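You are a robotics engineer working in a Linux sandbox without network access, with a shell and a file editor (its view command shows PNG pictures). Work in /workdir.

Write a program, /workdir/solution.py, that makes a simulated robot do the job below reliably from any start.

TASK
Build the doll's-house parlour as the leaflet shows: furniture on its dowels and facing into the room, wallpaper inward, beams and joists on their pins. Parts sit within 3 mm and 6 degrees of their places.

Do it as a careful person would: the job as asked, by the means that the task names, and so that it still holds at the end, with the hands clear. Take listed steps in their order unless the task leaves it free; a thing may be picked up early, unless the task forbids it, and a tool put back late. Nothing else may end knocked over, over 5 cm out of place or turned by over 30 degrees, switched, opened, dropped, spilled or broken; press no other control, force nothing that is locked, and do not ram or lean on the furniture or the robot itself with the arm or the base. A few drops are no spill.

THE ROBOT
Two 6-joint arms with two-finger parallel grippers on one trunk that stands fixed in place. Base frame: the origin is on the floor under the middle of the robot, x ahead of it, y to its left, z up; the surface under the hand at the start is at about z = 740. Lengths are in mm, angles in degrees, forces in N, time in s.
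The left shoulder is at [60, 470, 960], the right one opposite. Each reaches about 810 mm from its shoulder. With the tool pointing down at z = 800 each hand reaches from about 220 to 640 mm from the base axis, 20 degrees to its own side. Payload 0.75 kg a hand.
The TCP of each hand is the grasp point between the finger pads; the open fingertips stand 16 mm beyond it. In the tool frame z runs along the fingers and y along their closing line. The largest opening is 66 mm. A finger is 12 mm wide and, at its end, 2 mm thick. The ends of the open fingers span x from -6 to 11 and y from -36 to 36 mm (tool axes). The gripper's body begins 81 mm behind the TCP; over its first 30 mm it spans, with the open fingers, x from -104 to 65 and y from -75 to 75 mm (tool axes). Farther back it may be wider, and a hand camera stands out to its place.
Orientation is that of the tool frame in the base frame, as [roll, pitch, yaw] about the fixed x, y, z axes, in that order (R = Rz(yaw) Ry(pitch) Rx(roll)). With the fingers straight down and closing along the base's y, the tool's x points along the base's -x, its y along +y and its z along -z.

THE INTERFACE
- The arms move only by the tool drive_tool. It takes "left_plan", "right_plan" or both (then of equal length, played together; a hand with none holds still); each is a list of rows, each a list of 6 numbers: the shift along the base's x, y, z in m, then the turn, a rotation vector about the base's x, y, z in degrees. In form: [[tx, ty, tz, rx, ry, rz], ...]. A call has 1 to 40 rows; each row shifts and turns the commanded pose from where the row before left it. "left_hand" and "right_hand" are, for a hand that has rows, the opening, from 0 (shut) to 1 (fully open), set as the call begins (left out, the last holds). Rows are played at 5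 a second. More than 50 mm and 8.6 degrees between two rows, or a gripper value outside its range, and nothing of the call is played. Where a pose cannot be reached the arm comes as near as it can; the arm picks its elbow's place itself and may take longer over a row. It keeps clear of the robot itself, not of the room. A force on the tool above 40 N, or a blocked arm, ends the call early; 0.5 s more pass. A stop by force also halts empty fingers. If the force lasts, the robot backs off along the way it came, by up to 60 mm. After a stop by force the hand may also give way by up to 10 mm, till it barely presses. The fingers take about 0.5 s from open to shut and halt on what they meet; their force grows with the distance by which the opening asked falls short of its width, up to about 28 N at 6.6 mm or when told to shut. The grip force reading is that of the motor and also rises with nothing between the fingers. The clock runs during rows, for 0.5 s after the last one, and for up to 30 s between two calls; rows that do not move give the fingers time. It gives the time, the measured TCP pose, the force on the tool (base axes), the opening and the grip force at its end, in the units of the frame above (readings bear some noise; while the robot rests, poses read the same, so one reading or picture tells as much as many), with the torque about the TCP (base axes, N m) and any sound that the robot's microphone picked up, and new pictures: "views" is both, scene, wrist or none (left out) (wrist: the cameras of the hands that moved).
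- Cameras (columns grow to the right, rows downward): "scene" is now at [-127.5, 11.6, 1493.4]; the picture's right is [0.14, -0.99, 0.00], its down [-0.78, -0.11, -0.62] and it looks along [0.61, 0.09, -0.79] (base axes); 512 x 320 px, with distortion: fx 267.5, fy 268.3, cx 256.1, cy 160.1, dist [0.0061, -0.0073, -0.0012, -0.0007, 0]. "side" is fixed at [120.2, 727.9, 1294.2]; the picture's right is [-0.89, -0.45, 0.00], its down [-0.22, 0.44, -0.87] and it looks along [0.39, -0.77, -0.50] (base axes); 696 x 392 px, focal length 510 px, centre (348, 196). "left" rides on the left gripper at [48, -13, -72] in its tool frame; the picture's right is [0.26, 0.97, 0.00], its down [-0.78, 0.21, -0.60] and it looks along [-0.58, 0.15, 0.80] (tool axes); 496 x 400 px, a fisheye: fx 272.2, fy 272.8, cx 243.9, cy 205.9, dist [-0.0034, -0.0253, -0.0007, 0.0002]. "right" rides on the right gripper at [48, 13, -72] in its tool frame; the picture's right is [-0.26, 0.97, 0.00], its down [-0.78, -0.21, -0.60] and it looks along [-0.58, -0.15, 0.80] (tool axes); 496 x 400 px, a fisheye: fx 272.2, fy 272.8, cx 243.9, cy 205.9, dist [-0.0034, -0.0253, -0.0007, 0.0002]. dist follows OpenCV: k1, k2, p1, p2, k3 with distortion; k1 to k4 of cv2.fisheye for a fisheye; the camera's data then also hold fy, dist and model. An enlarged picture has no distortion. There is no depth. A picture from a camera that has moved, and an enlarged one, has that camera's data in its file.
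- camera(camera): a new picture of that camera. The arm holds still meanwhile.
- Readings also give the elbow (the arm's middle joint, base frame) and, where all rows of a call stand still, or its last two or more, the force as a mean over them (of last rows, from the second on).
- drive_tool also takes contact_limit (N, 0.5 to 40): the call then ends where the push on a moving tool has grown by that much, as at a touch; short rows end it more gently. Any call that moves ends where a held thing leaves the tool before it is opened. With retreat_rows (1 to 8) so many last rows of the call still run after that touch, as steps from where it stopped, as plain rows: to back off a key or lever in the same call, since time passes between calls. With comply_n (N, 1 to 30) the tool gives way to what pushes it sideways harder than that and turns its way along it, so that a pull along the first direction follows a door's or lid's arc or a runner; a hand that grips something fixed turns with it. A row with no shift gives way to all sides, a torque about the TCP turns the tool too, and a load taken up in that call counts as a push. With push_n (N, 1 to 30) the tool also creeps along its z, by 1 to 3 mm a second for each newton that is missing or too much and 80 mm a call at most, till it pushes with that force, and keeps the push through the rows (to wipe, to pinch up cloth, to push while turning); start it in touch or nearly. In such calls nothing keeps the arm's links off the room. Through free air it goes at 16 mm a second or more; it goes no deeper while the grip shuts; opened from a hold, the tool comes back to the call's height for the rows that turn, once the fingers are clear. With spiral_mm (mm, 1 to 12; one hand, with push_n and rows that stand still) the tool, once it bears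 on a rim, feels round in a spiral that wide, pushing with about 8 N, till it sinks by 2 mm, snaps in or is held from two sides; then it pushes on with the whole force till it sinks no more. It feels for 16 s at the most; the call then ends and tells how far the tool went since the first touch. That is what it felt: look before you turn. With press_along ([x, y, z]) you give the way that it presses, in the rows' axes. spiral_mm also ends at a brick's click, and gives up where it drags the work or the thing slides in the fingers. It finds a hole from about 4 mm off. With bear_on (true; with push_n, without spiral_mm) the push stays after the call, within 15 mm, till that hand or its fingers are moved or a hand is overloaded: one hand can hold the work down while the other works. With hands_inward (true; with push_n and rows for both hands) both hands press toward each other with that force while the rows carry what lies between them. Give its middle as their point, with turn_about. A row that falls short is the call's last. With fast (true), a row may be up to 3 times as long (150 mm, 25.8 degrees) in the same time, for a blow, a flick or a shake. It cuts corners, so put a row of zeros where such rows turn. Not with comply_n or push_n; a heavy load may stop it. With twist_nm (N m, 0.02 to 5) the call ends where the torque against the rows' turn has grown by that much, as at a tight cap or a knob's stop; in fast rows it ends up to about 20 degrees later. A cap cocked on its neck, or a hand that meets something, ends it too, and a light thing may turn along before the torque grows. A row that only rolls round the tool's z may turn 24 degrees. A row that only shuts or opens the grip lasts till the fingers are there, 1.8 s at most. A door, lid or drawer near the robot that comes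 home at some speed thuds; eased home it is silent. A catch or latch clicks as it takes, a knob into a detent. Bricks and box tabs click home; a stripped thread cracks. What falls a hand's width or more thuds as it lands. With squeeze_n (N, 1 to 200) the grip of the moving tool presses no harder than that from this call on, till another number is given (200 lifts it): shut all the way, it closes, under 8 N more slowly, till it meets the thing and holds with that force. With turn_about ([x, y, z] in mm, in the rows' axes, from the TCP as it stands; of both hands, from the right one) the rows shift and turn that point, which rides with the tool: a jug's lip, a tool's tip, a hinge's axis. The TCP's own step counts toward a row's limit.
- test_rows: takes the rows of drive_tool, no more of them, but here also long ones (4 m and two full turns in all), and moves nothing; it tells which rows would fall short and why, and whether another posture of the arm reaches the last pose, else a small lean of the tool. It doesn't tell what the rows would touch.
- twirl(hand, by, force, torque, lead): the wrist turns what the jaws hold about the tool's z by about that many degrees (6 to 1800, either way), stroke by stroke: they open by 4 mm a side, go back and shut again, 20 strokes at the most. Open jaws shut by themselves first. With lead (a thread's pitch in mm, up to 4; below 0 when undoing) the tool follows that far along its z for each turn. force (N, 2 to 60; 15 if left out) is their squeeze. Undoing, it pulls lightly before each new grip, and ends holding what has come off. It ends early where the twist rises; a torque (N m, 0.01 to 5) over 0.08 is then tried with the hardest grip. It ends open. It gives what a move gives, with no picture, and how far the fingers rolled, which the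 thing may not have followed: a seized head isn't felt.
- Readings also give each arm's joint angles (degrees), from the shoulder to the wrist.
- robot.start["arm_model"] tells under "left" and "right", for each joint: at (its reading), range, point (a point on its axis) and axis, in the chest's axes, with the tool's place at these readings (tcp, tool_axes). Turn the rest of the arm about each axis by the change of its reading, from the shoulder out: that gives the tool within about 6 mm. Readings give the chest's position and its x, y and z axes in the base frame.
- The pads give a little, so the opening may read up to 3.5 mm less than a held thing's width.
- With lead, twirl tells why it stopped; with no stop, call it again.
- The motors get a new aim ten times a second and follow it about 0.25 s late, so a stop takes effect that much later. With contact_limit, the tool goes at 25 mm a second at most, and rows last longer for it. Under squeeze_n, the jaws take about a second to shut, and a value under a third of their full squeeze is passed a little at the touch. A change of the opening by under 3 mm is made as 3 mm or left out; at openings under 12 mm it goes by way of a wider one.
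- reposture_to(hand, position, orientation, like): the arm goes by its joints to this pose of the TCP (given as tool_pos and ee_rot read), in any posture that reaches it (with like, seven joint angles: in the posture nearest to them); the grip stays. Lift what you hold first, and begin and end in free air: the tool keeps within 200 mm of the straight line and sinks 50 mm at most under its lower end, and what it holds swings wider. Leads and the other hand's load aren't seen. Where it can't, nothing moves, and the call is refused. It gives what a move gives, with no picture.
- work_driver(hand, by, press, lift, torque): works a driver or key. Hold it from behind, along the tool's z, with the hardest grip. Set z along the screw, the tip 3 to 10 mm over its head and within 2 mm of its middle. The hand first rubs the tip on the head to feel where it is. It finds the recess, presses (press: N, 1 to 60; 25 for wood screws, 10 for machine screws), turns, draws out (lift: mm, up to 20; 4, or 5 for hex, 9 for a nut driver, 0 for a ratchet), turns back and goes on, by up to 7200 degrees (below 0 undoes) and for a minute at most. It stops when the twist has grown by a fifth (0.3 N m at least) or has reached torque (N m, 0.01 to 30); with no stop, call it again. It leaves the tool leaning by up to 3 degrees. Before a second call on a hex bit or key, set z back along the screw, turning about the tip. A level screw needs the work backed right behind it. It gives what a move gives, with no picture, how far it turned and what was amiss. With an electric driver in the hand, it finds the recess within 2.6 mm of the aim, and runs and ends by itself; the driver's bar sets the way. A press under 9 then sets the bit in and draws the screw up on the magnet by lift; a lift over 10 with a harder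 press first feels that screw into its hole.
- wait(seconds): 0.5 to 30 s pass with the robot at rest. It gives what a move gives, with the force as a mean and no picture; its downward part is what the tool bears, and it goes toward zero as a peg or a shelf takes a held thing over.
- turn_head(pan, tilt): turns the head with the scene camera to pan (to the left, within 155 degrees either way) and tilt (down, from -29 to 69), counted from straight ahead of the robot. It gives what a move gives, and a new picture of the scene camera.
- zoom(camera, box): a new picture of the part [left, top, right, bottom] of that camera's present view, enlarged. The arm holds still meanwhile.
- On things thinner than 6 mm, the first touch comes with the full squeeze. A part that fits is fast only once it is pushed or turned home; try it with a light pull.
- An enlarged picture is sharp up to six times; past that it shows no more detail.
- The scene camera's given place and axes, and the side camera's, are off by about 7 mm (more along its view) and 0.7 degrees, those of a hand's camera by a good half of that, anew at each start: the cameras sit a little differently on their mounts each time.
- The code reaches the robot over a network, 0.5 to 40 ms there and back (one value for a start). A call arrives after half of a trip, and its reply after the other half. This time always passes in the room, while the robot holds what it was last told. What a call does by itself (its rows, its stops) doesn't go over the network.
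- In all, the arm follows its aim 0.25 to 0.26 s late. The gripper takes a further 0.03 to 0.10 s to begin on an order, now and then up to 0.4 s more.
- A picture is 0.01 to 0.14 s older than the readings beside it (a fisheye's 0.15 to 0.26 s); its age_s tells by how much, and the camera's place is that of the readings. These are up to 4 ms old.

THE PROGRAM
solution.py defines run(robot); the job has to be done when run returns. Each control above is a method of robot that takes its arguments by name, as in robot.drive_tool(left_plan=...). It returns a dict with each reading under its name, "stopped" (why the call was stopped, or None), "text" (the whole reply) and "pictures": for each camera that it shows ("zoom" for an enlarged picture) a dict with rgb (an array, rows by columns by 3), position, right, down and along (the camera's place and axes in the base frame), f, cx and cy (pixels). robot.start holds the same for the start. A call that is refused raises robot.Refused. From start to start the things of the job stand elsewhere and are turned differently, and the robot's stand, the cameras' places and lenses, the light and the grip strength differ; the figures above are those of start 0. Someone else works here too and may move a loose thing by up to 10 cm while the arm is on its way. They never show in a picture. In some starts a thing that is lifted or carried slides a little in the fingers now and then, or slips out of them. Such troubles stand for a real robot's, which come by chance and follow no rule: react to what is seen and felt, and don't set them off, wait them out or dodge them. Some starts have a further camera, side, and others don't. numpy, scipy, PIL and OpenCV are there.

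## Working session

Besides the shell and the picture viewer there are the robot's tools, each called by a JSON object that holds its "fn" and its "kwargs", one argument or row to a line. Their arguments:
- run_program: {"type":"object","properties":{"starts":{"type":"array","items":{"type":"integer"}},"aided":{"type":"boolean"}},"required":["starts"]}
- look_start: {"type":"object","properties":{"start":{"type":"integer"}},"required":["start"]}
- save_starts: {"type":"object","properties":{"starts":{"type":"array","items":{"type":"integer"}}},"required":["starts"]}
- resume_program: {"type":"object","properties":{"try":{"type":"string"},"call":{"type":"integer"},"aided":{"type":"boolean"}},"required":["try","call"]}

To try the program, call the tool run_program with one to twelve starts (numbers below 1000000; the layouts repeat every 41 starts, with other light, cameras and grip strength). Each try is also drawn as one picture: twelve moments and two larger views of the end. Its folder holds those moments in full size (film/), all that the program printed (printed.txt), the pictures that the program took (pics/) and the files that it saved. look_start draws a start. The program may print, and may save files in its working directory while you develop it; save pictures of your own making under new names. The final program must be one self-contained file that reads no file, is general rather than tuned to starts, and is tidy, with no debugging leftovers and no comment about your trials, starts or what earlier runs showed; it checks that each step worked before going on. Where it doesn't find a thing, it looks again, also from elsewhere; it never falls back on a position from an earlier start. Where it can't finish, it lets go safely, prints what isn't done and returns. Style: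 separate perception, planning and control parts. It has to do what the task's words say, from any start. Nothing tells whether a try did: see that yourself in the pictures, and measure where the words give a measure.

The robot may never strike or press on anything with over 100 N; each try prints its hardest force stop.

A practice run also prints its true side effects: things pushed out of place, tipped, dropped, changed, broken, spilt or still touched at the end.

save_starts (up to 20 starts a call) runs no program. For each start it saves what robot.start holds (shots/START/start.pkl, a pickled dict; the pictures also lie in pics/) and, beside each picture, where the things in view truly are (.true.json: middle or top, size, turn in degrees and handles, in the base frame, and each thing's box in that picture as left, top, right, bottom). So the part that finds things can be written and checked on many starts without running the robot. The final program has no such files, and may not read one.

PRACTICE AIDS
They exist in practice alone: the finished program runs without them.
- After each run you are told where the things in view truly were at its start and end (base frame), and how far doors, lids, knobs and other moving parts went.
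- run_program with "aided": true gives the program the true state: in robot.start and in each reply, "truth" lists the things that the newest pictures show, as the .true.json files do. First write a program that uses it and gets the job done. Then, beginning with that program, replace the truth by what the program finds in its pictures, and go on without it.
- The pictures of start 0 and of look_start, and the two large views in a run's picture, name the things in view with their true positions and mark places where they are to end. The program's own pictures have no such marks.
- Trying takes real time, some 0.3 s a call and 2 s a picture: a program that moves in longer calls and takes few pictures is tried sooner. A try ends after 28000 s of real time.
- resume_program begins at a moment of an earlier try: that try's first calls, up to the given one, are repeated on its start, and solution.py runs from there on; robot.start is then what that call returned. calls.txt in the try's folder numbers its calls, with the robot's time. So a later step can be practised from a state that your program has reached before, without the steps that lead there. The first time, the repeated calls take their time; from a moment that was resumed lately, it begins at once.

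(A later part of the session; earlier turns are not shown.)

```bash
cd /workdir; cat src/22_reckon.py src/23_world.py src/24_kit.py src/25_search.py
```

```text
class Reckoning:
    """Where the kit and the hands truly are, given what the motors read.

    A Kalman filter learns the kit's place and each arm's errors (of its joints' zeros, gears
    and sag, and of its links) from what the hand cameras see. It also follows a remainder that
    holds only near the present posture.
    """

    ARM = np.r_[[1.6] * 6, [0.5] * 12, [0.3] * 6, [0.06] * 3, [0.12] * 3, [1.0] * 8, [0.5] * 3]
    FLEETING = np.r_[24:30, 38:41]

    def __init__(self, kit):
        self.first_kit, self.last = kit, {}
        self.covariance = np.diag(np.r_[12, 12, 12, 0.8, self.ARM, self.ARM] ** 2)
        self.state = np.zeros(len(self.covariance))

    @property
    def kit(self):
        return pose(self.first_kit[:3, 3] + self.state[:3], turn(self.state[3] * Z) @ self.first_kit[:3, :3])

    def _slots(self, side):
        return 4 + np.arange(len(self.ARM)) + (side < 0) * len(self.ARM)

    @staticmethod
    def _features(side, q):
        links, angle = link_poses(side, q), np.radians(q - (30, 35, 75, 0, 60, 0))
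        sag = gravity_levers(side, q) @ (1.0, 0.55, 0.4)
        bend = np.hstack([np.diag(f) for f in (np.ones(6), np.sin(angle), np.cos(angle) - 1, sag, np.ones(6))])
        return bend, np.c_[np.eye(3), links[1, :3, 2], links[2, :3, 2], links[5, :3, :3], np.eye(3)]

    def errors(self, side, q):
        """What has to be added to the joint angles, and then to the tool's position."""
        bend, shift = self._features(side, q)
        state = self.state[self._slots(side)]
        return bend @ state[:30], shift @ state[30:]

    def tool(self, side, q):
        """The tool's pose in the kit frame at these readings."""
        bend, shift = self.errors(side, q)
        return inverse(self.kit) @ shifted(forward(side, q + bend), shift)

    def readings(self, side, tool):
        """The readings at which the tool has this pose in the kit frame."""
        goal = self.kit @ tool
        q = backward(side, goal)
        for _ in range(3):
            bend, shift = self.errors(side, q)
            q = backward(side, shifted(goal, -shift)) - bend
        return q

    def arrive(self, side, q):
        kept = np.exp(-np.linalg.norm(q - self.last.get(side, q)) / 40)
        self.last[side], slots = q, self._slots(side)[self.FLEETING]
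        self.state[slots] *= kept
        self.covariance[slots] *= kept
        self.covariance[:, slots] *= kept
        self.covariance[slots, slots] += (1 - kept ** 2) * self.ARM[self.FLEETING] ** 2

    def _sensitivity(self, side, q, pivot):
        bend, shift = self._features(side, q)
        kit, H = self.kit, np.zeros((6, len(self.state)))
        H[:3, :3], H[:, 3] = -np.eye(3), -np.r_[np.radians(np.cross(Z, apply(kit, pivot) - kit[:3, 3])), Z]
        H[:, self._slots(side)] = np.c_[joint_motions(side, q + self.errors(side, q)[0], apply(kit, pivot)) @ bend,
                                        np.vstack([shift, 0 * shift])]
        return np.kron(np.eye(2), kit[:3, :3].T) @ H

    def doubt(self, side, q, pivot):
        """Covariance of the hand's pose, as a motion about pivot."""
        H = self._sensitivity(side, q, pivot)
        return H @ self.covariance @ H.T + spread_of(0.25, 0.07)

    def learn(self, side, q, pivot, twist, information):
        """Take in that the hand was seen to lie off by twist."""
        prior = self.doubt(side, q, pivot)
        gain = self.covariance @ self._sensitivity(side, q, pivot).T @ np.linalg.inv(prior)
        self.state += gain @ twist
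        self.covariance -= gain @ (prior - np.linalg.inv(np.linalg.inv(prior) + information)) @ gain.T


class Part(Body):
    """A loose part: where it is, how surely, and which hand holds it."""

    def __init__(self, kind, at, doubt):
        super().__init__(kind, SHAPES[kind], at)
        self.doubt, self.holder, self.grip, self.hold, self.place = doubt, None, None, None, None


class World:
    """What is known of the bench and the arms, in the kit frame."""

    def __init__(self, kit, hands):
        self.reckoning, self.hands, self.parts = Reckoning(kit), hands, []

    def tool(self, hand):
        return self.reckoning.tool(hand.side, hand.q)

    def links(self, hand):
        bend, shift = self.reckoning.errors(hand.side, hand.q)
        return inverse(self.reckoning.kit) @ pose(shift) @ link_poses(hand.side, hand.q + bend)

    def other(self, hand):
        return next(h for h in self.hands if h is not hand)

    def load(self, hand):
        return next((part for part in self.parts if part.holder is hand), None)

    def loose(self):
        return [part for part in self.parts if not part.holder and not part.place]

    def unseat(self, part):
        if part.place:
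            part.place.part, part.place = None, None

    def forget(self, part):
        self.unseat(part)
        self.parts.remove(part)

    def refresh(self, _reply=None):
        for hand in self.hands:
            self.reckoning.arrive(hand.side, hand.q)
        for part in self.parts:
            if part.holder:
                part.pose = self.tool(part.holder) @ part.grip

    def attach(self, part, hand):
        part.holder, part.grip = hand, inverse(self.tool(hand)) @ part.pose

    def finger_masks(self, hand, tool=None):
        tool = self.tool(hand) if tool is None else tool
        return [Body("finger", FINGER_MASKS[s], tool @ pose((0, s * hand.opening / 2, 0))) for s in (-1, 1)]

    def arm_masks(self, hand):
        links = self.links(hand)
        return (self.finger_masks(hand) + [Body("palm", PALM_MASKS[hand.side], links[5])]
                + [Body("link", shape, links[k]) for k, shape in LINK_MASKS.items()])


def find_kit(view):
    """The kit's pose in the frame of view.pose, from a picture of the whole bench; None if it isn't there."""
    cell = 6.0
    xs, ys = np.meshgrid(np.arange(-100, 1200, cell), np.arange(-900, 900, cell), indexing="ij")
    pixels = view.project(np.dstack([xs, ys, np.full_like(xs, 755)]))
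    hues = np.ascontiguousarray(tone(view.sample(pixels))[..., 1:], np.float32)
    us, vs = np.meshgrid(np.arange(-432, 433, cell), np.arange(-432, 433, cell), indexing="ij")
    eye = np.array([0, 0, 5000.0])
    plan = Hits(FIXTURES, eye, unit(np.dstack([us, vs, 0 * us]).reshape(-1, 3) - eye))
    pattern = np.nan_to_num(tone(plan.colour)[:, 1:]).reshape(us.shape + (2,)).astype(np.float32)
    region = ((us > MAT_X[0] - 30) & (us < MAT_X[1] + 30) & (np.abs(vs) < MAT_Y[1] + 30)).astype(np.float32)
    pattern = (pattern - pattern[region > 0].mean(0)) * region[..., None]
    best, middle = (0, None), (len(us) - 1) / 2
    for yaw in range(-90, 91, 5):
        turned = cv2.warpAffine(pattern, cv2.getRotationMatrix2D((middle, middle), yaw, 1), us.shape)
        _, score, _, (column, row) = cv2.minMaxLoc(cv2.matchTemplate(hues, turned, cv2.TM_CCORR))
        if score > best[0]:
            best = score, upright(xs[row, 0] + middle * cell, ys[0, column] + middle * cell, 750, yaw)
    if best[1] is None:
        return None
    read = view.pose
    view.pose = inverse(best[1]) @ read
    view.balance(FIXTURES)

    def move(M):
        view.pose = inverse(M) @ view.pose

    fit = align(lambda: [Outline(view, FIXTURES)], move, np.zeros(3), spread_of(9, (0.7, 0.7, 2)), rounds=6)
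    if fit is None or fit.share < 0.4:
        return None
    level = turn(yaw_of(read @ inverse(view.pose)) * Z)
    return pose(read[:3, 3] - level @ view.pose[:3, 3], level)


# ======================================================================================
# Perception: finding parts wherever and however they lie
# ======================================================================================

def resting_turns(kind):
    """The rotations in which a part can rest on a level surface, one of each set that look alike."""
    shape, kept = SHAPES[kind], np.zeros((0, 3, 3))
    planes = np.unique(ConvexHull(shape.points).equations.round(5), axis=0)
    step = min(np.degrees(9 / shape.radius), 15)
    for plane in sorted(planes, key=lambda p: p[2]):
        height = -plane[:3] @ shape.centre - plane[3]
        slant = np.linalg.norm(np.cross(planes[:, :3], plane[:3]), axis=1)
        margins = -(planes[:, :3] @ (shape.centre + height * plane[:3]) + planes[:, 3])[slant > 0.01] / slant[slant > 0.01]
        if margins.min() > 0.08 * height:
            down = Rotation.align_vectors([-Z], [plane[:3]])[0].as_matrix()
            for yaw in np.linspace(0, 360, 4 * int(90 / step + 1), endpoint=False):
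                alike = turn(yaw * Z) @ down @ SYMMETRIES[kind][:, :3, :3]
                if not (np.einsum("aij,bij->ab", kept, alike) > 1 + 2 * np.cos(np.radians(0.7 * step))).any():
                    kept = np.vstack([kept, alike[:1]])
    return kept


RESTING_TURNS = Book(resting_turns)


def surface(bodies, xy, way=1):
    """Heights at which some bodies are first met from above (or from below); nan where they aren't."""
    eye = np.r_[xy.mean(0), 4000 * way]
    rays = unit(np.c_[xy, np.zeros(len(xy))] - eye)
    hits = Hits(bodies, eye, rays)
    return np.where(hits.body >= 0, eye[2] + hits.distance * rays[:, 2], np.nan)


def settled(shape, at, ground, tipping=0.0):
    """The poses into which a part would sink on the ground; more than one if it is near tipping."""
    corners, centre = apply(at, shape.points), apply(at, shape.centre)
    low, high = corners.min(0), corners.max(0)
    xy = np.array(list(itertools.product(*[np.arange(low[k] + 0.4, high[k], 1.7) for k in (0, 1)])))
    lift = np.nan_to_num(surface(ground, xy), nan=BENCH_TOP) - surface([Body("", shape, at)], xy, -1)
    cloud = np.c_[xy - centre[:2], lift][np.isfinite(lift)]
    planes = ConvexHull(np.vstack([cloud, cloud[::7] - 99 * Z]), qhull_options="QJ").equations
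    planes = planes[planes[:, 2] > 0.85]
    poses = [shifted(at, cloud[:, 2].max() * Z)] if not len(planes) else []
    for offset in tipping * np.array([(0, 0), (1, 0), (-1, 0), (0, 1), (0, -1)] if len(planes) else np.zeros((0, 2))):
        plane = planes[(-(planes[:, :2] @ offset + planes[:, 3]) / planes[:, 2]).argmin()]
        tilt = np.degrees(np.cross(Z, plane[:3])) if plane[2] < 0.9995 else np.zeros(3)
        rest = motion(np.r_[0, 0, -plane[3] / plane[2], tilt], centre) @ at
        if all(np.linalg.norm(gap(rest, other)) > 4 for other in poses):
            poses.append(rest)
    return poses


def on_free_bench(points):
    return (points[..., 0] > BENCH_X[0]) & (points[..., 0] < MAT_X[1] + 28) & (np.abs(points[..., 1]) < BENCH_Y - 30)


def likeness(seen, expected):
    """From 0 to 1: how well tones match, allowing for light and shade."""
    light = np.maximum(np.abs(seen[..., 0] - expected[..., 0] + 0.12) - 0.33, 0) / 0.25
    warmth = seen[..., 1:] - expected[..., 1:]
    return np.exp(-0.5 * (light ** 2 + (warmth[..., 0] / 0.075) ** 2 + ((warmth[..., 1] - warmth[..., 0]) / 0.1) ** 2))


class Evidence:
    """What a view shows beyond the things already known, for trying out guesses at a part's pose."""

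    DIRECTIONS = np.array([(np.cos(a), np.sin(a)) for a in np.arange(8) * np.pi / 8], np.float32)

    def __init__(self, view, known):
        self.view, size = view, tuple(view.size.tolist())
        grid = np.stack(np.meshgrid(*[np.arange(0.5, n, 2) for n in size]), -1)
        hits = Hits(list(known) + view.masks, view.pose[:3, 3], view.rays(grid.reshape(-1, 2)))

        def image(values):
            return cv2.resize(np.float32(values).reshape(*grid.shape[:2], -1), size, interpolation=cv2.INTER_NEAREST)

        tones = tone(cv2.GaussianBlur(view.rgb, (0, 0), 0.9)).astype(np.float32)
        expected = tone(hits.colour)
        misfit = view.sample(grid, tones).reshape(-1, 3) - expected
        on_bench = (hits.albedo == BENCH).all(1) & (hits.normal[:, 2] > 0.9)
        if on_bench.sum() > 300:
            expected[on_bench] += np.median(misfit[on_bench], 0) - view.tint
        self.tones, expected = tones - np.float32(view.tint), image(np.nan_to_num(expected))
        near = [np.roll(expected, shift, (0, 1)) for shift in ((0, 0), (2, 0), (-2, 0), (0, 2), (0, -2))]
        self.explained = np.max([likeness(self.tones, tones) for tones in near], 0)
        self.shaded = np.maximum(self.explained, 0.6 * likeness(self.tones, expected + np.float32((-0.6, 0.01, 0.02))))
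        self.depth = image(np.where(hits.trust > 0, hits.distance, 0) * view.inside(grid.reshape(-1, 2)))
        self.searched = image((hits.trust > 0) & on_free_bench(self.at_height(grid.reshape(-1, 2), BENCH_TOP)))
        self.known_edges = cv2.dilate(np.float32(np.abs(cv2.Laplacian(expected, -1)).max(2) > 0.1), np.ones((5, 5)))
        slopes = np.stack([cv2.Sobel(tones * np.float32((1, 1.5, 1)), -1, *order) for order in ((1, 0), (0, 1))], -1) / 8
        power = ((slopes @ self.DIRECTIONS.T) ** 2).sum(2)
        total = (slopes ** 2).sum((2, 3))[..., None] + 1e-9
        self.edges = np.float32((power / total) ** 3 * total / (total + 0.035 ** 2) * (1 - 0.4 * self.known_edges[..., None]))
        self.widened = {}

    def _scale(self, point):
        return self.view.focal[0] / np.linalg.norm(point - self.view.pose[:3, 3])

    def at_height(self, pixels, height):
        rays, eye = self.view.rays(pixels), self.view.pose[:3, 3]
        return eye + rays * (height - eye[2]) / np.minimum(rays[..., 2:], -0.05)

    def spots(self, shape, count):
        """(Strength, point) where something of a part's colours shows that nothing known accounts for."""
        colours = np.unique(shape.colours, axis=0)
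        fits = np.max([likeness(self.tones, tone(c * shade)) for c in colours for shade in (1, SHADE)], 0)
        busy = cv2.blur(self.edges.max(2) * (1 - self.known_edges), (5, 5))
        strange = np.maximum(1 - self.shaded, 1.5 * np.maximum(busy - 0.25, 0)) * self.searched
        scale = self._scale(self.at_height(self.view.size / 2, 0))
        heat, found = cv2.GaussianBlur(np.float32(fits * strange), (0, 0), 9 * scale), []
        for _ in range(count):
            _, strength, _, pixel = cv2.minMaxLoc(heat)
            found.append((strength, self.at_height(pixel, 10)))
            cv2.circle(heat, pixel, int(0.9 * shape.radius * scale), 0, -1)
        return found

    def test(self, shape, at, reach=0.0, step=1.0):
        """The best (score, pose) of a part moved across the view by up to reach mm, at steps of that size."""
        view, body = self.view, Body("", shape, at)
        scale, corners = self._scale(body.middle), view.project(apply(at, shape.points))
        if not view.inside(corners, -reach * scale).any() or corners.min() < -2000:
            return 0.0, at
        pitch = shape.radius / 11
        outline = Outline(view, [body], (), max(pitch * scale, 2), 160)
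        inner = np.stack(np.meshgrid(*[np.arange(a, b, pitch * scale) for a, b in zip(corners.min(0), corners.max(0))]), -1).reshape(-1, 2)
        hits = Hits([body], view.pose[:3, 3], view.rays(inner))
        inner, distance, colours, normals = (values[hits.body == 0] for values in (inner, hits.distance, hits.colour, hits.normal))
        steps = np.arange(-(reach // step), reach // step + 1) * step * scale
        shifts = np.stack(np.meshgrid(steps, steps), -1).reshape(-1, 1, 2)
        width = 2 * int(0.6 * step * scale + 0.7) + 1
        if width not in self.widened:
            self.widened[width] = cv2.dilate(self.edges, np.ones((width, width)))

        def look(pixels, distances):
            columns, rows = np.clip(np.rint(pixels + shifts), 0, view.size - 1).astype(int).transpose(2, 0, 1)
            return rows, columns, self.depth[rows, columns] > distances - 6 - 0.7 * min(reach, 20)

        rows, columns, seen = look(inner, distance)
        tones, level = self.tones[rows, columns], normals[:, 2] > 0.9
        alike = likeness(tones, np.float32(tone(colours)))
        for glare in (40, 100) if view.fisheye else ():
            alike[:, level] = np.maximum(alike[:, level], 0.8 * likeness(tones[:, level], np.float32(tone(colours[level] + glare))))
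        gain = alike - np.maximum(self.shaded[rows, columns], 0.35)
        colour = (gain * seen).sum(1)
        rows, columns, seen = look(outline.pixels, outline.distance)
        edges = self.widened[width][rows, columns, np.abs(outline.across @ self.DIRECTIONS.T).argmax(1)]
        scores = (colour + 1.6 * ((edges - 0.22 - 0.012 * width) * seen) @ np.sqrt(outline.trust)) / 100
        pixel = view.project(body.middle) + shifts[scores.argmax(), 0]
        return scores.max(), shifted(at, self.at_height(pixel, body.middle[2]) - body.middle) if reach else at

    def guesses(self, kind, spot, ground):
        """The few likeliest poses of a part about some point, each resting on the ground."""
        shape, eye = SHAPES[kind], self.view.pose[:3, 3]
        level = np.nan_to_num(surface(ground, spot[None, :2]), nan=BENCH_TOP)[0].clip(BENCH_TOP, FLOOR_TOP)
        tried = []
        for R in RESTING_TURNS[kind]:
            middle = self.at_height(self.view.project(spot), level + (R @ shape.middle)[2] - (shape.points @ R[2]).min())
            tried.append(self.test(shape, pose(middle - R @ shape.middle, R), 0.75 * shape.radius, max(shape.radius / 18, 2)))
        tried = [self.test(shape, at, shape.radius / 7, 1.2) for _, at in sorted(tried, key=lambda t: -t[0])[:30]]
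        found = []
        for _, at in sorted(tried, key=lambda t: -t[0])[:9]:
            for _ in range(2):
                middle = apply(at, shape.middle)
                rise = apply(settled(shape, at, ground)[0], shape.middle)[2] - middle[2]
                at = shifted(at, (eye - middle) * np.clip(rise, -15, 15) / (eye - middle)[2])
            for rest in settled(shape, at, ground, 6):
                found += [self.test(shape, turned, 4, 1) for turned in
                          (motion(np.r_[0, 0, 0, angle * Z], apply(rest, shape.middle)) @ rest for angle in np.array([-1, 0, 1]) * 170 / shape.radius)]
        return distinct(kind, [(score + 0.15 * (lean_of(at) < 25), at) for score, at in found
                               if on_free_bench(apply(at, shape.middle))], 5)


def difference(kind, A, B):
    """How far a part's corners lie apart at two poses, its symmetries allowed for."""
    shape = SHAPES[kind]
    corners = np.c_[brick(*zip(shape.low, shape.high)), np.ones(8)].T
    return np.linalg.norm(A @ corners - B @ SYMMETRIES[kind] @ corners, axis=1).max(1).min()


def distinct(kind, scored, count):
    """The best of some (score, pose) that differ from each other."""
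    kept = []
    for score, at in sorted(scored, key=lambda entry: -entry[0]):
        if len(kept) < count and all(difference(kind, at, other) > 7 for _, other in kept):
            kept.append((score, at))
    return kept
```

```bash
cd /workdir; cat src/26_eyes.py src/27_finder.py src/30_paths.py
```

```text
class Eyes:
    """Takes pictures, and corrects the world by them."""

    def __init__(self, link, world, head_view):
        self.link, self.world, self.head_view = link, world, head_view
        self.head_view.doubt = repivot(spread_of((1, 1, 2), 0.15), np.zeros(3), head_view.pose[:3, 3])
        self.mounts, self.lenses = {}, {}

    def calibrate(self, hand, replies):
        """Find how a hand's camera sits on it, from pictures of its fingers at several openings."""
        views = [View(reply["pictures"][hand.name]) for reply in replies]
        given = inverse(hand.read_tool) @ views[-1].read_pose
        fingers = [[Body("finger", FINGERS[s], pose((0, s * reply[hand.name + "_opening"] / 2, 0))) for s in (-1, 1)]
                   for reply in replies]
        for view, pair in zip(views, fingers):
            view.pose = given
            view.balance(pair)

        def move(M):
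            for view in views:
                view.pose = inverse(M) @ view.pose

        fit = align(lambda: [Outline(v, f, (), 3) for v, f in zip(views, fingers)], move, given[:3, 3], spread_of(4, 0.4), 6)
        good = fit is not None and fit.share > 0.4
        self.mounts[hand], self.lenses[hand] = views[0].pose if good else given, views[0]
        return good

    def _settle(self, view, doubt, others, carried=()):
        """Correct a view's pose by the fixtures in it. Returns the Fit, or None if they don't show."""
        before, view.doubt = view.pose, doubt
        view.balance([*FIXTURES, *others, *carried])
        fit = locate_camera(view, FIXTURES, others, doubt, carried)
        if fit is None or fit.count < 20 or fit.share < 0.3:
            view.pose = before
            return None
        view.doubt = np.linalg.inv(np.linalg.inv(doubt) + fit.information / 4)
        return fit

    def from_hand(self, hand, reply=None):
        """A view from a hand's camera; this also corrects the reckoning of that arm."""
        world = self.world
        view = View((reply or self.link.call("camera", camera=hand.name))["pictures"][hand.name])
        view.pose = before = world.tool(hand) @ self.mounts[hand]
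        load, pivot = world.load(hand), before[:3, 3]
        carried = world.finger_masks(hand) + ([Body(load.name, load.shape, load.pose)] if load else [])
        others = [p for p in world.parts if p is not load] + world.arm_masks(world.other(hand))
        fit = self._settle(view, world.reckoning.doubt(hand.side, hand.q, pivot), others, carried)
        if fit:
            world.reckoning.learn(hand.side, hand.q, pivot, gap(before, view.pose), fit.information / 8)
            world.refresh()
        view.masks = world.finger_masks(hand) + world.arm_masks(world.other(hand))
        return view

    def from_head(self, points, border=12):
        """An enlarged view from the head, of the region round some points."""
        head, world = self.head_view, self.world
        pixels = head.project(points)
        half = max((np.ptp(pixels, axis=0) / 2 + border) / head.size).clip(0.5 / 5.5, 0.5) * head.size
        middle = np.clip((pixels.min(0) + pixels.max(0)) / 2, half, head.size - half)
        reply = self.link.call("zoom", camera="scene", box=np.rint(np.r_[middle - half, middle + half]).astype(int).tolist())
        view = View(reply["pictures"]["zoom"])
        view.pose = head.pose @ inverse(head.read_pose) @ view.read_pose
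        view.masks = [mask for hand in world.hands for mask in world.arm_masks(hand)]
        self._settle(view, head.doubt, world.parts + view.masks)
        return view

    def _outline(self, view, part):
        return Outline(view, [part], FIXTURES + [p for p in self.world.parts if p is not part] + view.masks, 3.0, 500, 0.04)

    def try_fit(self, part, views, doubt):
        """Fit a part to some views, without changing it. Returns the pose, and the Fit unless the part is hidden."""
        before, pivot = part.pose, part.middle

        def move(M):
            part.pose = M @ part.pose

        fit = align(lambda: [self._outline(view, part) for view in views], move, pivot, doubt,
                    slack_of=lambda view: view.slack(pivot))
        after, part.pose = part.pose, before
        return after, fit

    def _information(self, view, part):
        """What a view would tell of a part's pose, as an inverse covariance about its middle."""
        outline = self._outline(view, part)
        J = outline.jacobian(part.middle)
        gram = (J.T * outline.trust * np.clip(np.nan_to_num(np.abs(outline.step).max(1), nan=0.2) / 0.5, 0, 1) ** 2) @ J / 2
        return np.linalg.inv(np.eye(6) + gram @ view.slack(part.middle)) @ gram

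    def best_vantage(self, hand, vantages, part, views):
        """Of some (cost, tool pose), the pose from which a hand's camera adds most to the views of a part's foot."""
        world, low, high = self.world, part.shape.low, part.shape.high
        known = np.linalg.inv(spread_of(2, 2)) + sum(self._information(view, part) for view in views)
        feet = apply(part.pose, [(low[0], 0, low[2]), (high[0], 0, low[2])])

        def blur(vantage):
            cost, tool = vantage
            view, fingers = copy.copy(self.lenses[hand]), world.finger_masks(hand, tool)
            view.pose, view.masks = tool @ self.mounts[hand], fingers + world.arm_masks(world.other(hand))
            J = Outline(view, FIXTURES, world.parts + view.masks, 16, 150).jacobian(view.pose[:3, 3])
            view.doubt = np.linalg.inv(np.linalg.inv(spread_of(1, 0.25)) + J.T @ J / 3)
            doubt = np.linalg.inv(known + self._information(view, part))
            return sum(np.sqrt(np.diag(repivot(doubt, part.middle, foot))[:3] @ (1, 1, 0.4)) for foot in feet) + 0.03 * cost

        return min(vantages, key=blur)[1]


STANDING = spread_of((2.5, 2.5, 0.7), (1, 2, 4))
SEATED = spread_of((1, 1, 2), 1.5)
WALLS = ("door wall", "window wall", "long wall")

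# What each slot of the racks and rails may hold, in the order in which the head sees them.
SLOTS = ([[("post", upright(-145, y, 14, -90))] for y in (194, 246, 298, 350)]
         + [[(kind, upright(x, 272, 0, yaw)) for yaw in (-90, 90) for kind in WALLS] for x in (-45, 25, 95)]
         + [[(kind, upright(x, -275, 7.8, -90))] for kind, x in (("joist", -37), ("joist", 6), ("beam", 54), ("beam", 102))])

# The parts of the kit, those first that are least easily taken for others.
INVENTORY = {"long wall": 1, "door wall": 1, "window wall": 1, "table": 1, "fireplace": 1, "beam": 2,
             "post": 4, "clock": 1, "armchair": 1, "joist": 2, "dresser": 1}


def flipped(part):
    """The poses of a part turned about or over, in which it may look much the same."""
    return [part.pose @ motion(np.r_[0, 0, 0, 180 * axis], part.shape.middle) for axis in (X, Y, Z)]


class Sighting:
    """What a Fit says of a part: that it shows clearly, or is absent, or (hidden, or faint) neither."""

    def __init__(self, fit):
        self.clear = fit is not None and fit.backing > 4 and fit.share > 0.55
        self.absent = fit is not None and (fit.backing < -3 or fit.backing > 4 and fit.share < 0.4)


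class Finder:
    """Finds the parts, and notices when one has gone from where it was."""

    SURE, LIKELY = 1.1, 0.45

    def __init__(self, world, eyes):
        self.world, self.eyes = world, eyes

    def missing(self):
        return [kind for kind, count in INVENTORY.items()
                for _ in range(count - sum(part.name == kind for part in self.world.parts))]

    def overview(self):
        return [self.eyes.from_head(brick((-240, 150), ys, (0, 60))) for ys in ((-650, -100), (-270, 270), (100, 650))]

    def _others(self, part=None):
        return FIXTURES + [p for p in self.world.parts if p is not part]

    def _fit_best(self, part, views, guesses):
        """Fit a part at some (bonus, pose, doubt), and leave it at the best if the views back that. Returns its Fit."""
        before, fitted = part.pose, []
        for bonus, part.pose, doubt in guesses:
            at, fit = self.eyes.try_fit(part, views, doubt)
            if fit:
                fitted.append((bonus + fit.worth, at, fit))
        _, at, fit = max(fitted, key=lambda entry: entry[0], default=(0, before, None))
        part.pose = at if fit and fit.backing > 4 else before
        if part.holder:
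            self.world.attach(part, part.holder)
        return fit

    def locate(self, part, views, doubt, rivals=(), flips=False):
        """Measure a part. Returns a Sighting.

        Some rivals, as (pose, doubt), are tried too, and so is the part turned about or over,
        if flips are asked for and one of them looks likelier.
        """
        guesses = [(12, part.pose, doubt)] + [(0, *rival) for rival in rivals]
        if flips:
            evidence, poses = [Evidence(view, self._others(part)) for view in views], [part.pose] + flipped(part)
            scores = [sum(e.test(part.shape, at, 3, 1.4)[0] for e in evidence) for at in poses]
            guesses += [(0, at, STANDING) for score, at in zip(scores, poses) if score > scores[0] + 0.15]
        return Sighting(self._fit_best(part, views, guesses))

    def _adopt(self, evidence, kind, poses):
        """Take a part into the world at the best of some poses, if the picture backs it well enough."""
        part = Part(kind, poses[0], STANDING)
        guesses = [(40 * (evidence.test(part.shape, at, 2, 1)[0] - 0.2 * (lean_of(at) > 25)), at, STANDING) for at in poses]
        fit = self._fit_best(part, [evidence.view], guesses)
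        if not fit or fit.backing < 8 or evidence.test(part.shape, part.pose)[0] < self.LIKELY:
            return None
        self.world.parts.append(part)
        return part

    def check_slots(self):
        racks, rails = (self.eyes.from_head(brick(*span)) for span in (((-165, 100), (175, 370), (0, 120)), ((-50, 120), (-390, -160), (0, 20))))
        for slot in SLOTS:
            evidence = Evidence(racks if slot[0][1][1, 3] > 0 else rails, self._others())
            tried = {kind: [] for kind, _ in slot if kind in self.missing()}
            for kind, at in slot:
                ways = itertools.product(range(-96, 97, 12), (-8, -4, 0, 4, 8)) if kind in ("beam", "joist") else [(0, 0)]
                if kind in tried:
                    tried[kind] += [evidence.test(SHAPES[kind], at @ upright(along, 0, 0, yaw), 8, 1.5) for along, yaw in ways]
            if tried:
                kind = max(tried, key=lambda k: max(score for score, _ in tried[k]))
                poses = [at for _, at in distinct(kind, tried[kind], 2)]
                if kind in ("beam", "joist"):
                    poses += [rest for at in poses for rest in settled(SHAPES[kind], at, FIXTURES, 12)]
                self._adopt(evidence, kind, poses)

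    def search(self, kind, views):
        """Look for one part in some views, and take it into the world if it is found."""
        shape, ground = SHAPES[kind], self._others()
        spots = [(*spot, evidence) for evidence in (Evidence(view, ground) for view in views) for spot in evidence.spots(shape, 4)]
        tried, best = [], (0, None, None)
        for strength, spot, evidence in sorted(spots, key=lambda s: -s[0]):
            if len(tried) < 5 and best[0] < self.SURE and strength > 0.12 and all(np.linalg.norm(spot - s) > 0.45 * shape.radius for s in tried):
                tried.append(spot)
                guesses = evidence.guesses(kind, spot, ground)
                if guesses and guesses[0][0] > best[0]:
                    best = guesses[0][0], guesses, evidence
        score, guesses, evidence = best
        if score < 0.6 * self.LIKELY:
            return None
        middle = apply(guesses[0][1], shape.middle)
        if not evidence.view.fisheye:
            evidence = Evidence(self.eyes.from_head(middle + np.array(brick(*[both(shape.radius)] * 3))), ground)
        if score < self.SURE:
            guesses = distinct(kind, guesses + evidence.guesses(kind, middle, ground), 7)
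        return self._adopt(evidence, kind, [at for _, at in guesses])

    def find_missing(self, views):
        found = [self.search(kind, views) for kind in self.missing()]
        return [part for part in found if part]

    def gone(self, parts, views):
        """Those of some parts that the views show gone from where they were, or out of their places."""
        fits = [self.eyes.try_fit(part, views, SEATED if part.place else part.doubt / 3) for part in parts]
        return [part for part, (at, fit) in zip(parts, fits)
                if fit and (fit.backing < -3 or fit.backing > 4 and part.place and not part.place.suits(at, 1.5))]


# ======================================================================================
# Planning: clearance and paths
# ======================================================================================

SURROUNDINGS = [(np.array([brick((0, 60), (-310, 345), (0, 330))], float), pose((155, 0, BENCH_TOP), turn(24 * Y))),
                (np.array([brick((40, 340), (425, 660), (BENCH_TOP, 50)), brick((140, 340), (-640, -460), (BENCH_TOP, 35)),
                           brick((-700, 600), (-760, -650), (-100, 900))], float), np.eye(4))]
TRUNK = np.array([brick((-100, 180), both(600), (600, 842))]
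                 + [brick((-100, 150), side * 470 + both(55), (600, 1015)) for side in (-1, 1)], float)


class Obstacles:
    """Boxes to keep clear of, from a list of (corners of pieces, pose)."""

    def __init__(self, groups):
        low = np.vstack([corners.min(1) for corners, _ in groups])
        high = np.vstack([corners.max(1) for corners, _ in groups])
        poses = np.array([T for corners, T in groups for _ in corners])
        self.half, self.axes = (high - low) / 2, poses[:, :3, :3]
        self.centre = np.einsum("kij,kj->ki", self.axes, (low + high) / 2) + poses[:, :3, 3]
        self.extent = np.einsum("kij,kj->ki", np.abs(self.axes), self.half)

    def clearance(self, pieces, poses, cap):
        """For each pose, the least gap (at most cap) between the pieces and the boxes."""
        if not len(poses):
            return np.zeros(0)
        corners = np.einsum("nij,mcj->nmci", poses[:, :3, :3], pieces, optimize=True) + poses[:, None, None, :3, 3]
        low, high = corners.min(2), corners.max(2)
        near = np.flatnonzero(((self.centre + self.extent > low.min((0, 1)) - cap)
                               & (self.centre - self.extent < high.max((0, 1)) + cap)).all(1))
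        apart = np.maximum(np.abs((low + high)[:, :, None] / 2 - self.centre[near])
                           - (high - low)[:, :, None] / 2 - self.extent[near], 0)
        n, m, k = np.nonzero((apart ** 2).sum(-1) < cap ** 2)
        least, k = np.full(len(poses), float(cap)), near[k]
        if len(n):
            c = ((corners[n, m] - self.centre[k, None]) @ self.axes[k]).astype(np.float32)
            edges = c[:, [2, 1, 4, 5, 6, 7]] - c[:, [0, 0, 0, 1, 2, 3]]
            faces = np.cross(edges[:, [0, 0, 0, 1, 1]], edges[:, [1, 2, 5, 2, 5]])
            own = np.eye(3, dtype=np.float32)
            axes = np.concatenate([faces, np.broadcast_to(own, (len(c), 3, 3)),
                                   np.cross(edges[:, :, None], own).reshape(-1, 18, 3)], 1)
            length = np.linalg.norm(axes, axis=2)
            shadow = c @ axes.transpose(0, 2, 1)
            gaps = np.maximum(shadow.min(1), -shadow.max(1)) - (np.abs(axes) @ self.half[k, :, None])[..., 0]
            np.minimum.at(least, n, np.where(length > 1e-3, gaps / (length + 1e-9), -np.inf).max(1))
        return least


class Space:
    """The room that one arm has, with what it carries. Its joint angles are the true ones."""

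    def __init__(self, side, kit, bend, obstacles, opening, load=None):
        self.side, self.kit, self.bend, self.obstacles = side, kit, bend, obstacles
        self.pieces = hand_pieces(side, opening)
        if load is not None:
            self.pieces = np.vstack([self.pieces, load])

    def joints(self, tools):
        return backward(self.side, self.kit @ tools)

    def tools(self, q):
        return inverse(self.kit) @ forward(self.side, q)

    def reaches(self, q, margin=0.0):
        return within_limits(q - self.bend, margin) & (q[..., 2] > JOINT_LOW[2] - 2 + margin)

    def clearance(self, q, cap=40):
        links = inverse(self.kit) @ link_poses(self.side, np.atleast_2d(q))
        return np.minimum(self.obstacles.clearance(self.pieces, links[:, 5], cap),
                          self.obstacles.clearance(FOREARM, links[:, 2], cap))

    def strides(self, q):
        """How far the hand's quickest corner goes between postures."""
        tools = forward(self.side, q)
        corners = np.einsum("nij,cj->nci", tools[:, :3, :3], self.pieces[:, [0, 3, 5, 6]].reshape(-1, 3))
        return np.linalg.norm(np.diff(corners + tools[:, None, :3, 3], axis=0), axis=2).max(1)

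    def line(self, a, b, step=10):
        """Postures from a to b, straight in the joints."""
        length = self.strides(np.linspace(a, b, 5)).sum()
        return np.linspace(a, b, int(length / step) + 2)

    def straight(self, a, b, step=5):
        """Postures that take the tool straight from pose a to pose b."""
        count = int(np.linalg.norm(gap(a, b) * (1, 1, 1, 2, 2, 2)) / step) + 2
        return self.joints(np.array([blend(a, b, share) for share in np.linspace(0, 1, count)]))

    def _ways_out(self, q):
        """Short ways from a posture into freer air: up, back along the fingers, or some of each."""
        tool, ways = self.tools(q), [q[None]]
        inward = unit((apply(inverse(self.kit), SHOULDER * (1, self.side, 1)) - tool[:3, 3]) * (1, 1, 0))
        for rise, back in ((50, 0), (110, 0), (170, 0), (40, 50), (110, 60), (0, 60)):
            for pull in (0, 15, 40, 80):
                way = self.straight(tool, shifted(tool, rise * Z - back * tool[:3, 2] + pull * inward), 12)
                if self.reaches(way[2:]).all() and np.abs(np.diff(way, axis=0)).max() < 15:
                    ways.append(way)
                    break
        return ways

    def _weigh(self, way, least):
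        """A way, its clearances, and a cost for its time and its narrows."""
        clear = self.clearance(way)
        cost = self.strides(way) @ (1 / pace_for(clear[1:]) + np.maximum(1 - clear[1:] / 14, 0) ** 2)
        return way, clear, cost if clear.min() >= least else np.inf

    def route(self, start, goal):
        """A clear way between two postures and its clearances, or None."""
        ends = self.clearance(np.array([start, goal]))
        best = self._weigh(self.line(start, goal), min(ends.min() - 1.2, 3))
        if best[2] < 1.3 * self.strides(best[0]).sum() / pace_for(40) + 6:
            return best[:2]
        outs, ins = ([w for w in (self._weigh(way, min(end - 1.2, 2)) for way in self._ways_out(q)) if w[2] < np.inf]
                     for q, end in zip((start, goal), ends))
        pairs = sorted(itertools.product(outs, ins), key=lambda p: p[0][2] + p[1][2] - 1.2 * (p[0][1][-1] + p[1][1][-1]))
        random = np.random.default_rng(1)
        for attempt in range(90 if pairs else 0):
            a, b = pairs[attempt % min(len(pairs), 10)]
            stops = [a[0][-1], b[0][-1]]
            if attempt >= 6:
                via = np.mean(stops, 0) + (0, -18, 0, 0, 0, 0) + random.normal(size=6) * (8, 10, 10, 20, 15, 30)
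                stops.insert(1, np.clip(via, JOINT_LOW + 8, JOINT_HIGH - 8))
            middle = self._weigh(np.vstack([self.line(p, q)[1:] for p, q in zip(stops, stops[1:])]),
                                 min(a[1][-1] - 1.2, b[1][-1] - 1.2, 6))
            if a[2] + middle[2] + b[2] < best[2]:
                best = (np.vstack([a[0], middle[0], b[0][-2::-1]]), np.r_[a[1], middle[1], b[1][-2::-1]], a[2] + middle[2] + b[2])
            if attempt >= 3 and best[2] < a[2] + b[2] + 25 + 2 * attempt:
                break
        return best[:2] if best[2] < np.inf else None


def pace_for(clearance):
    """Millimetres a row at which the soft arm still keeps to its path closely enough."""
    return np.clip(1.3 * np.asarray(clearance, float), 6, 52)
```

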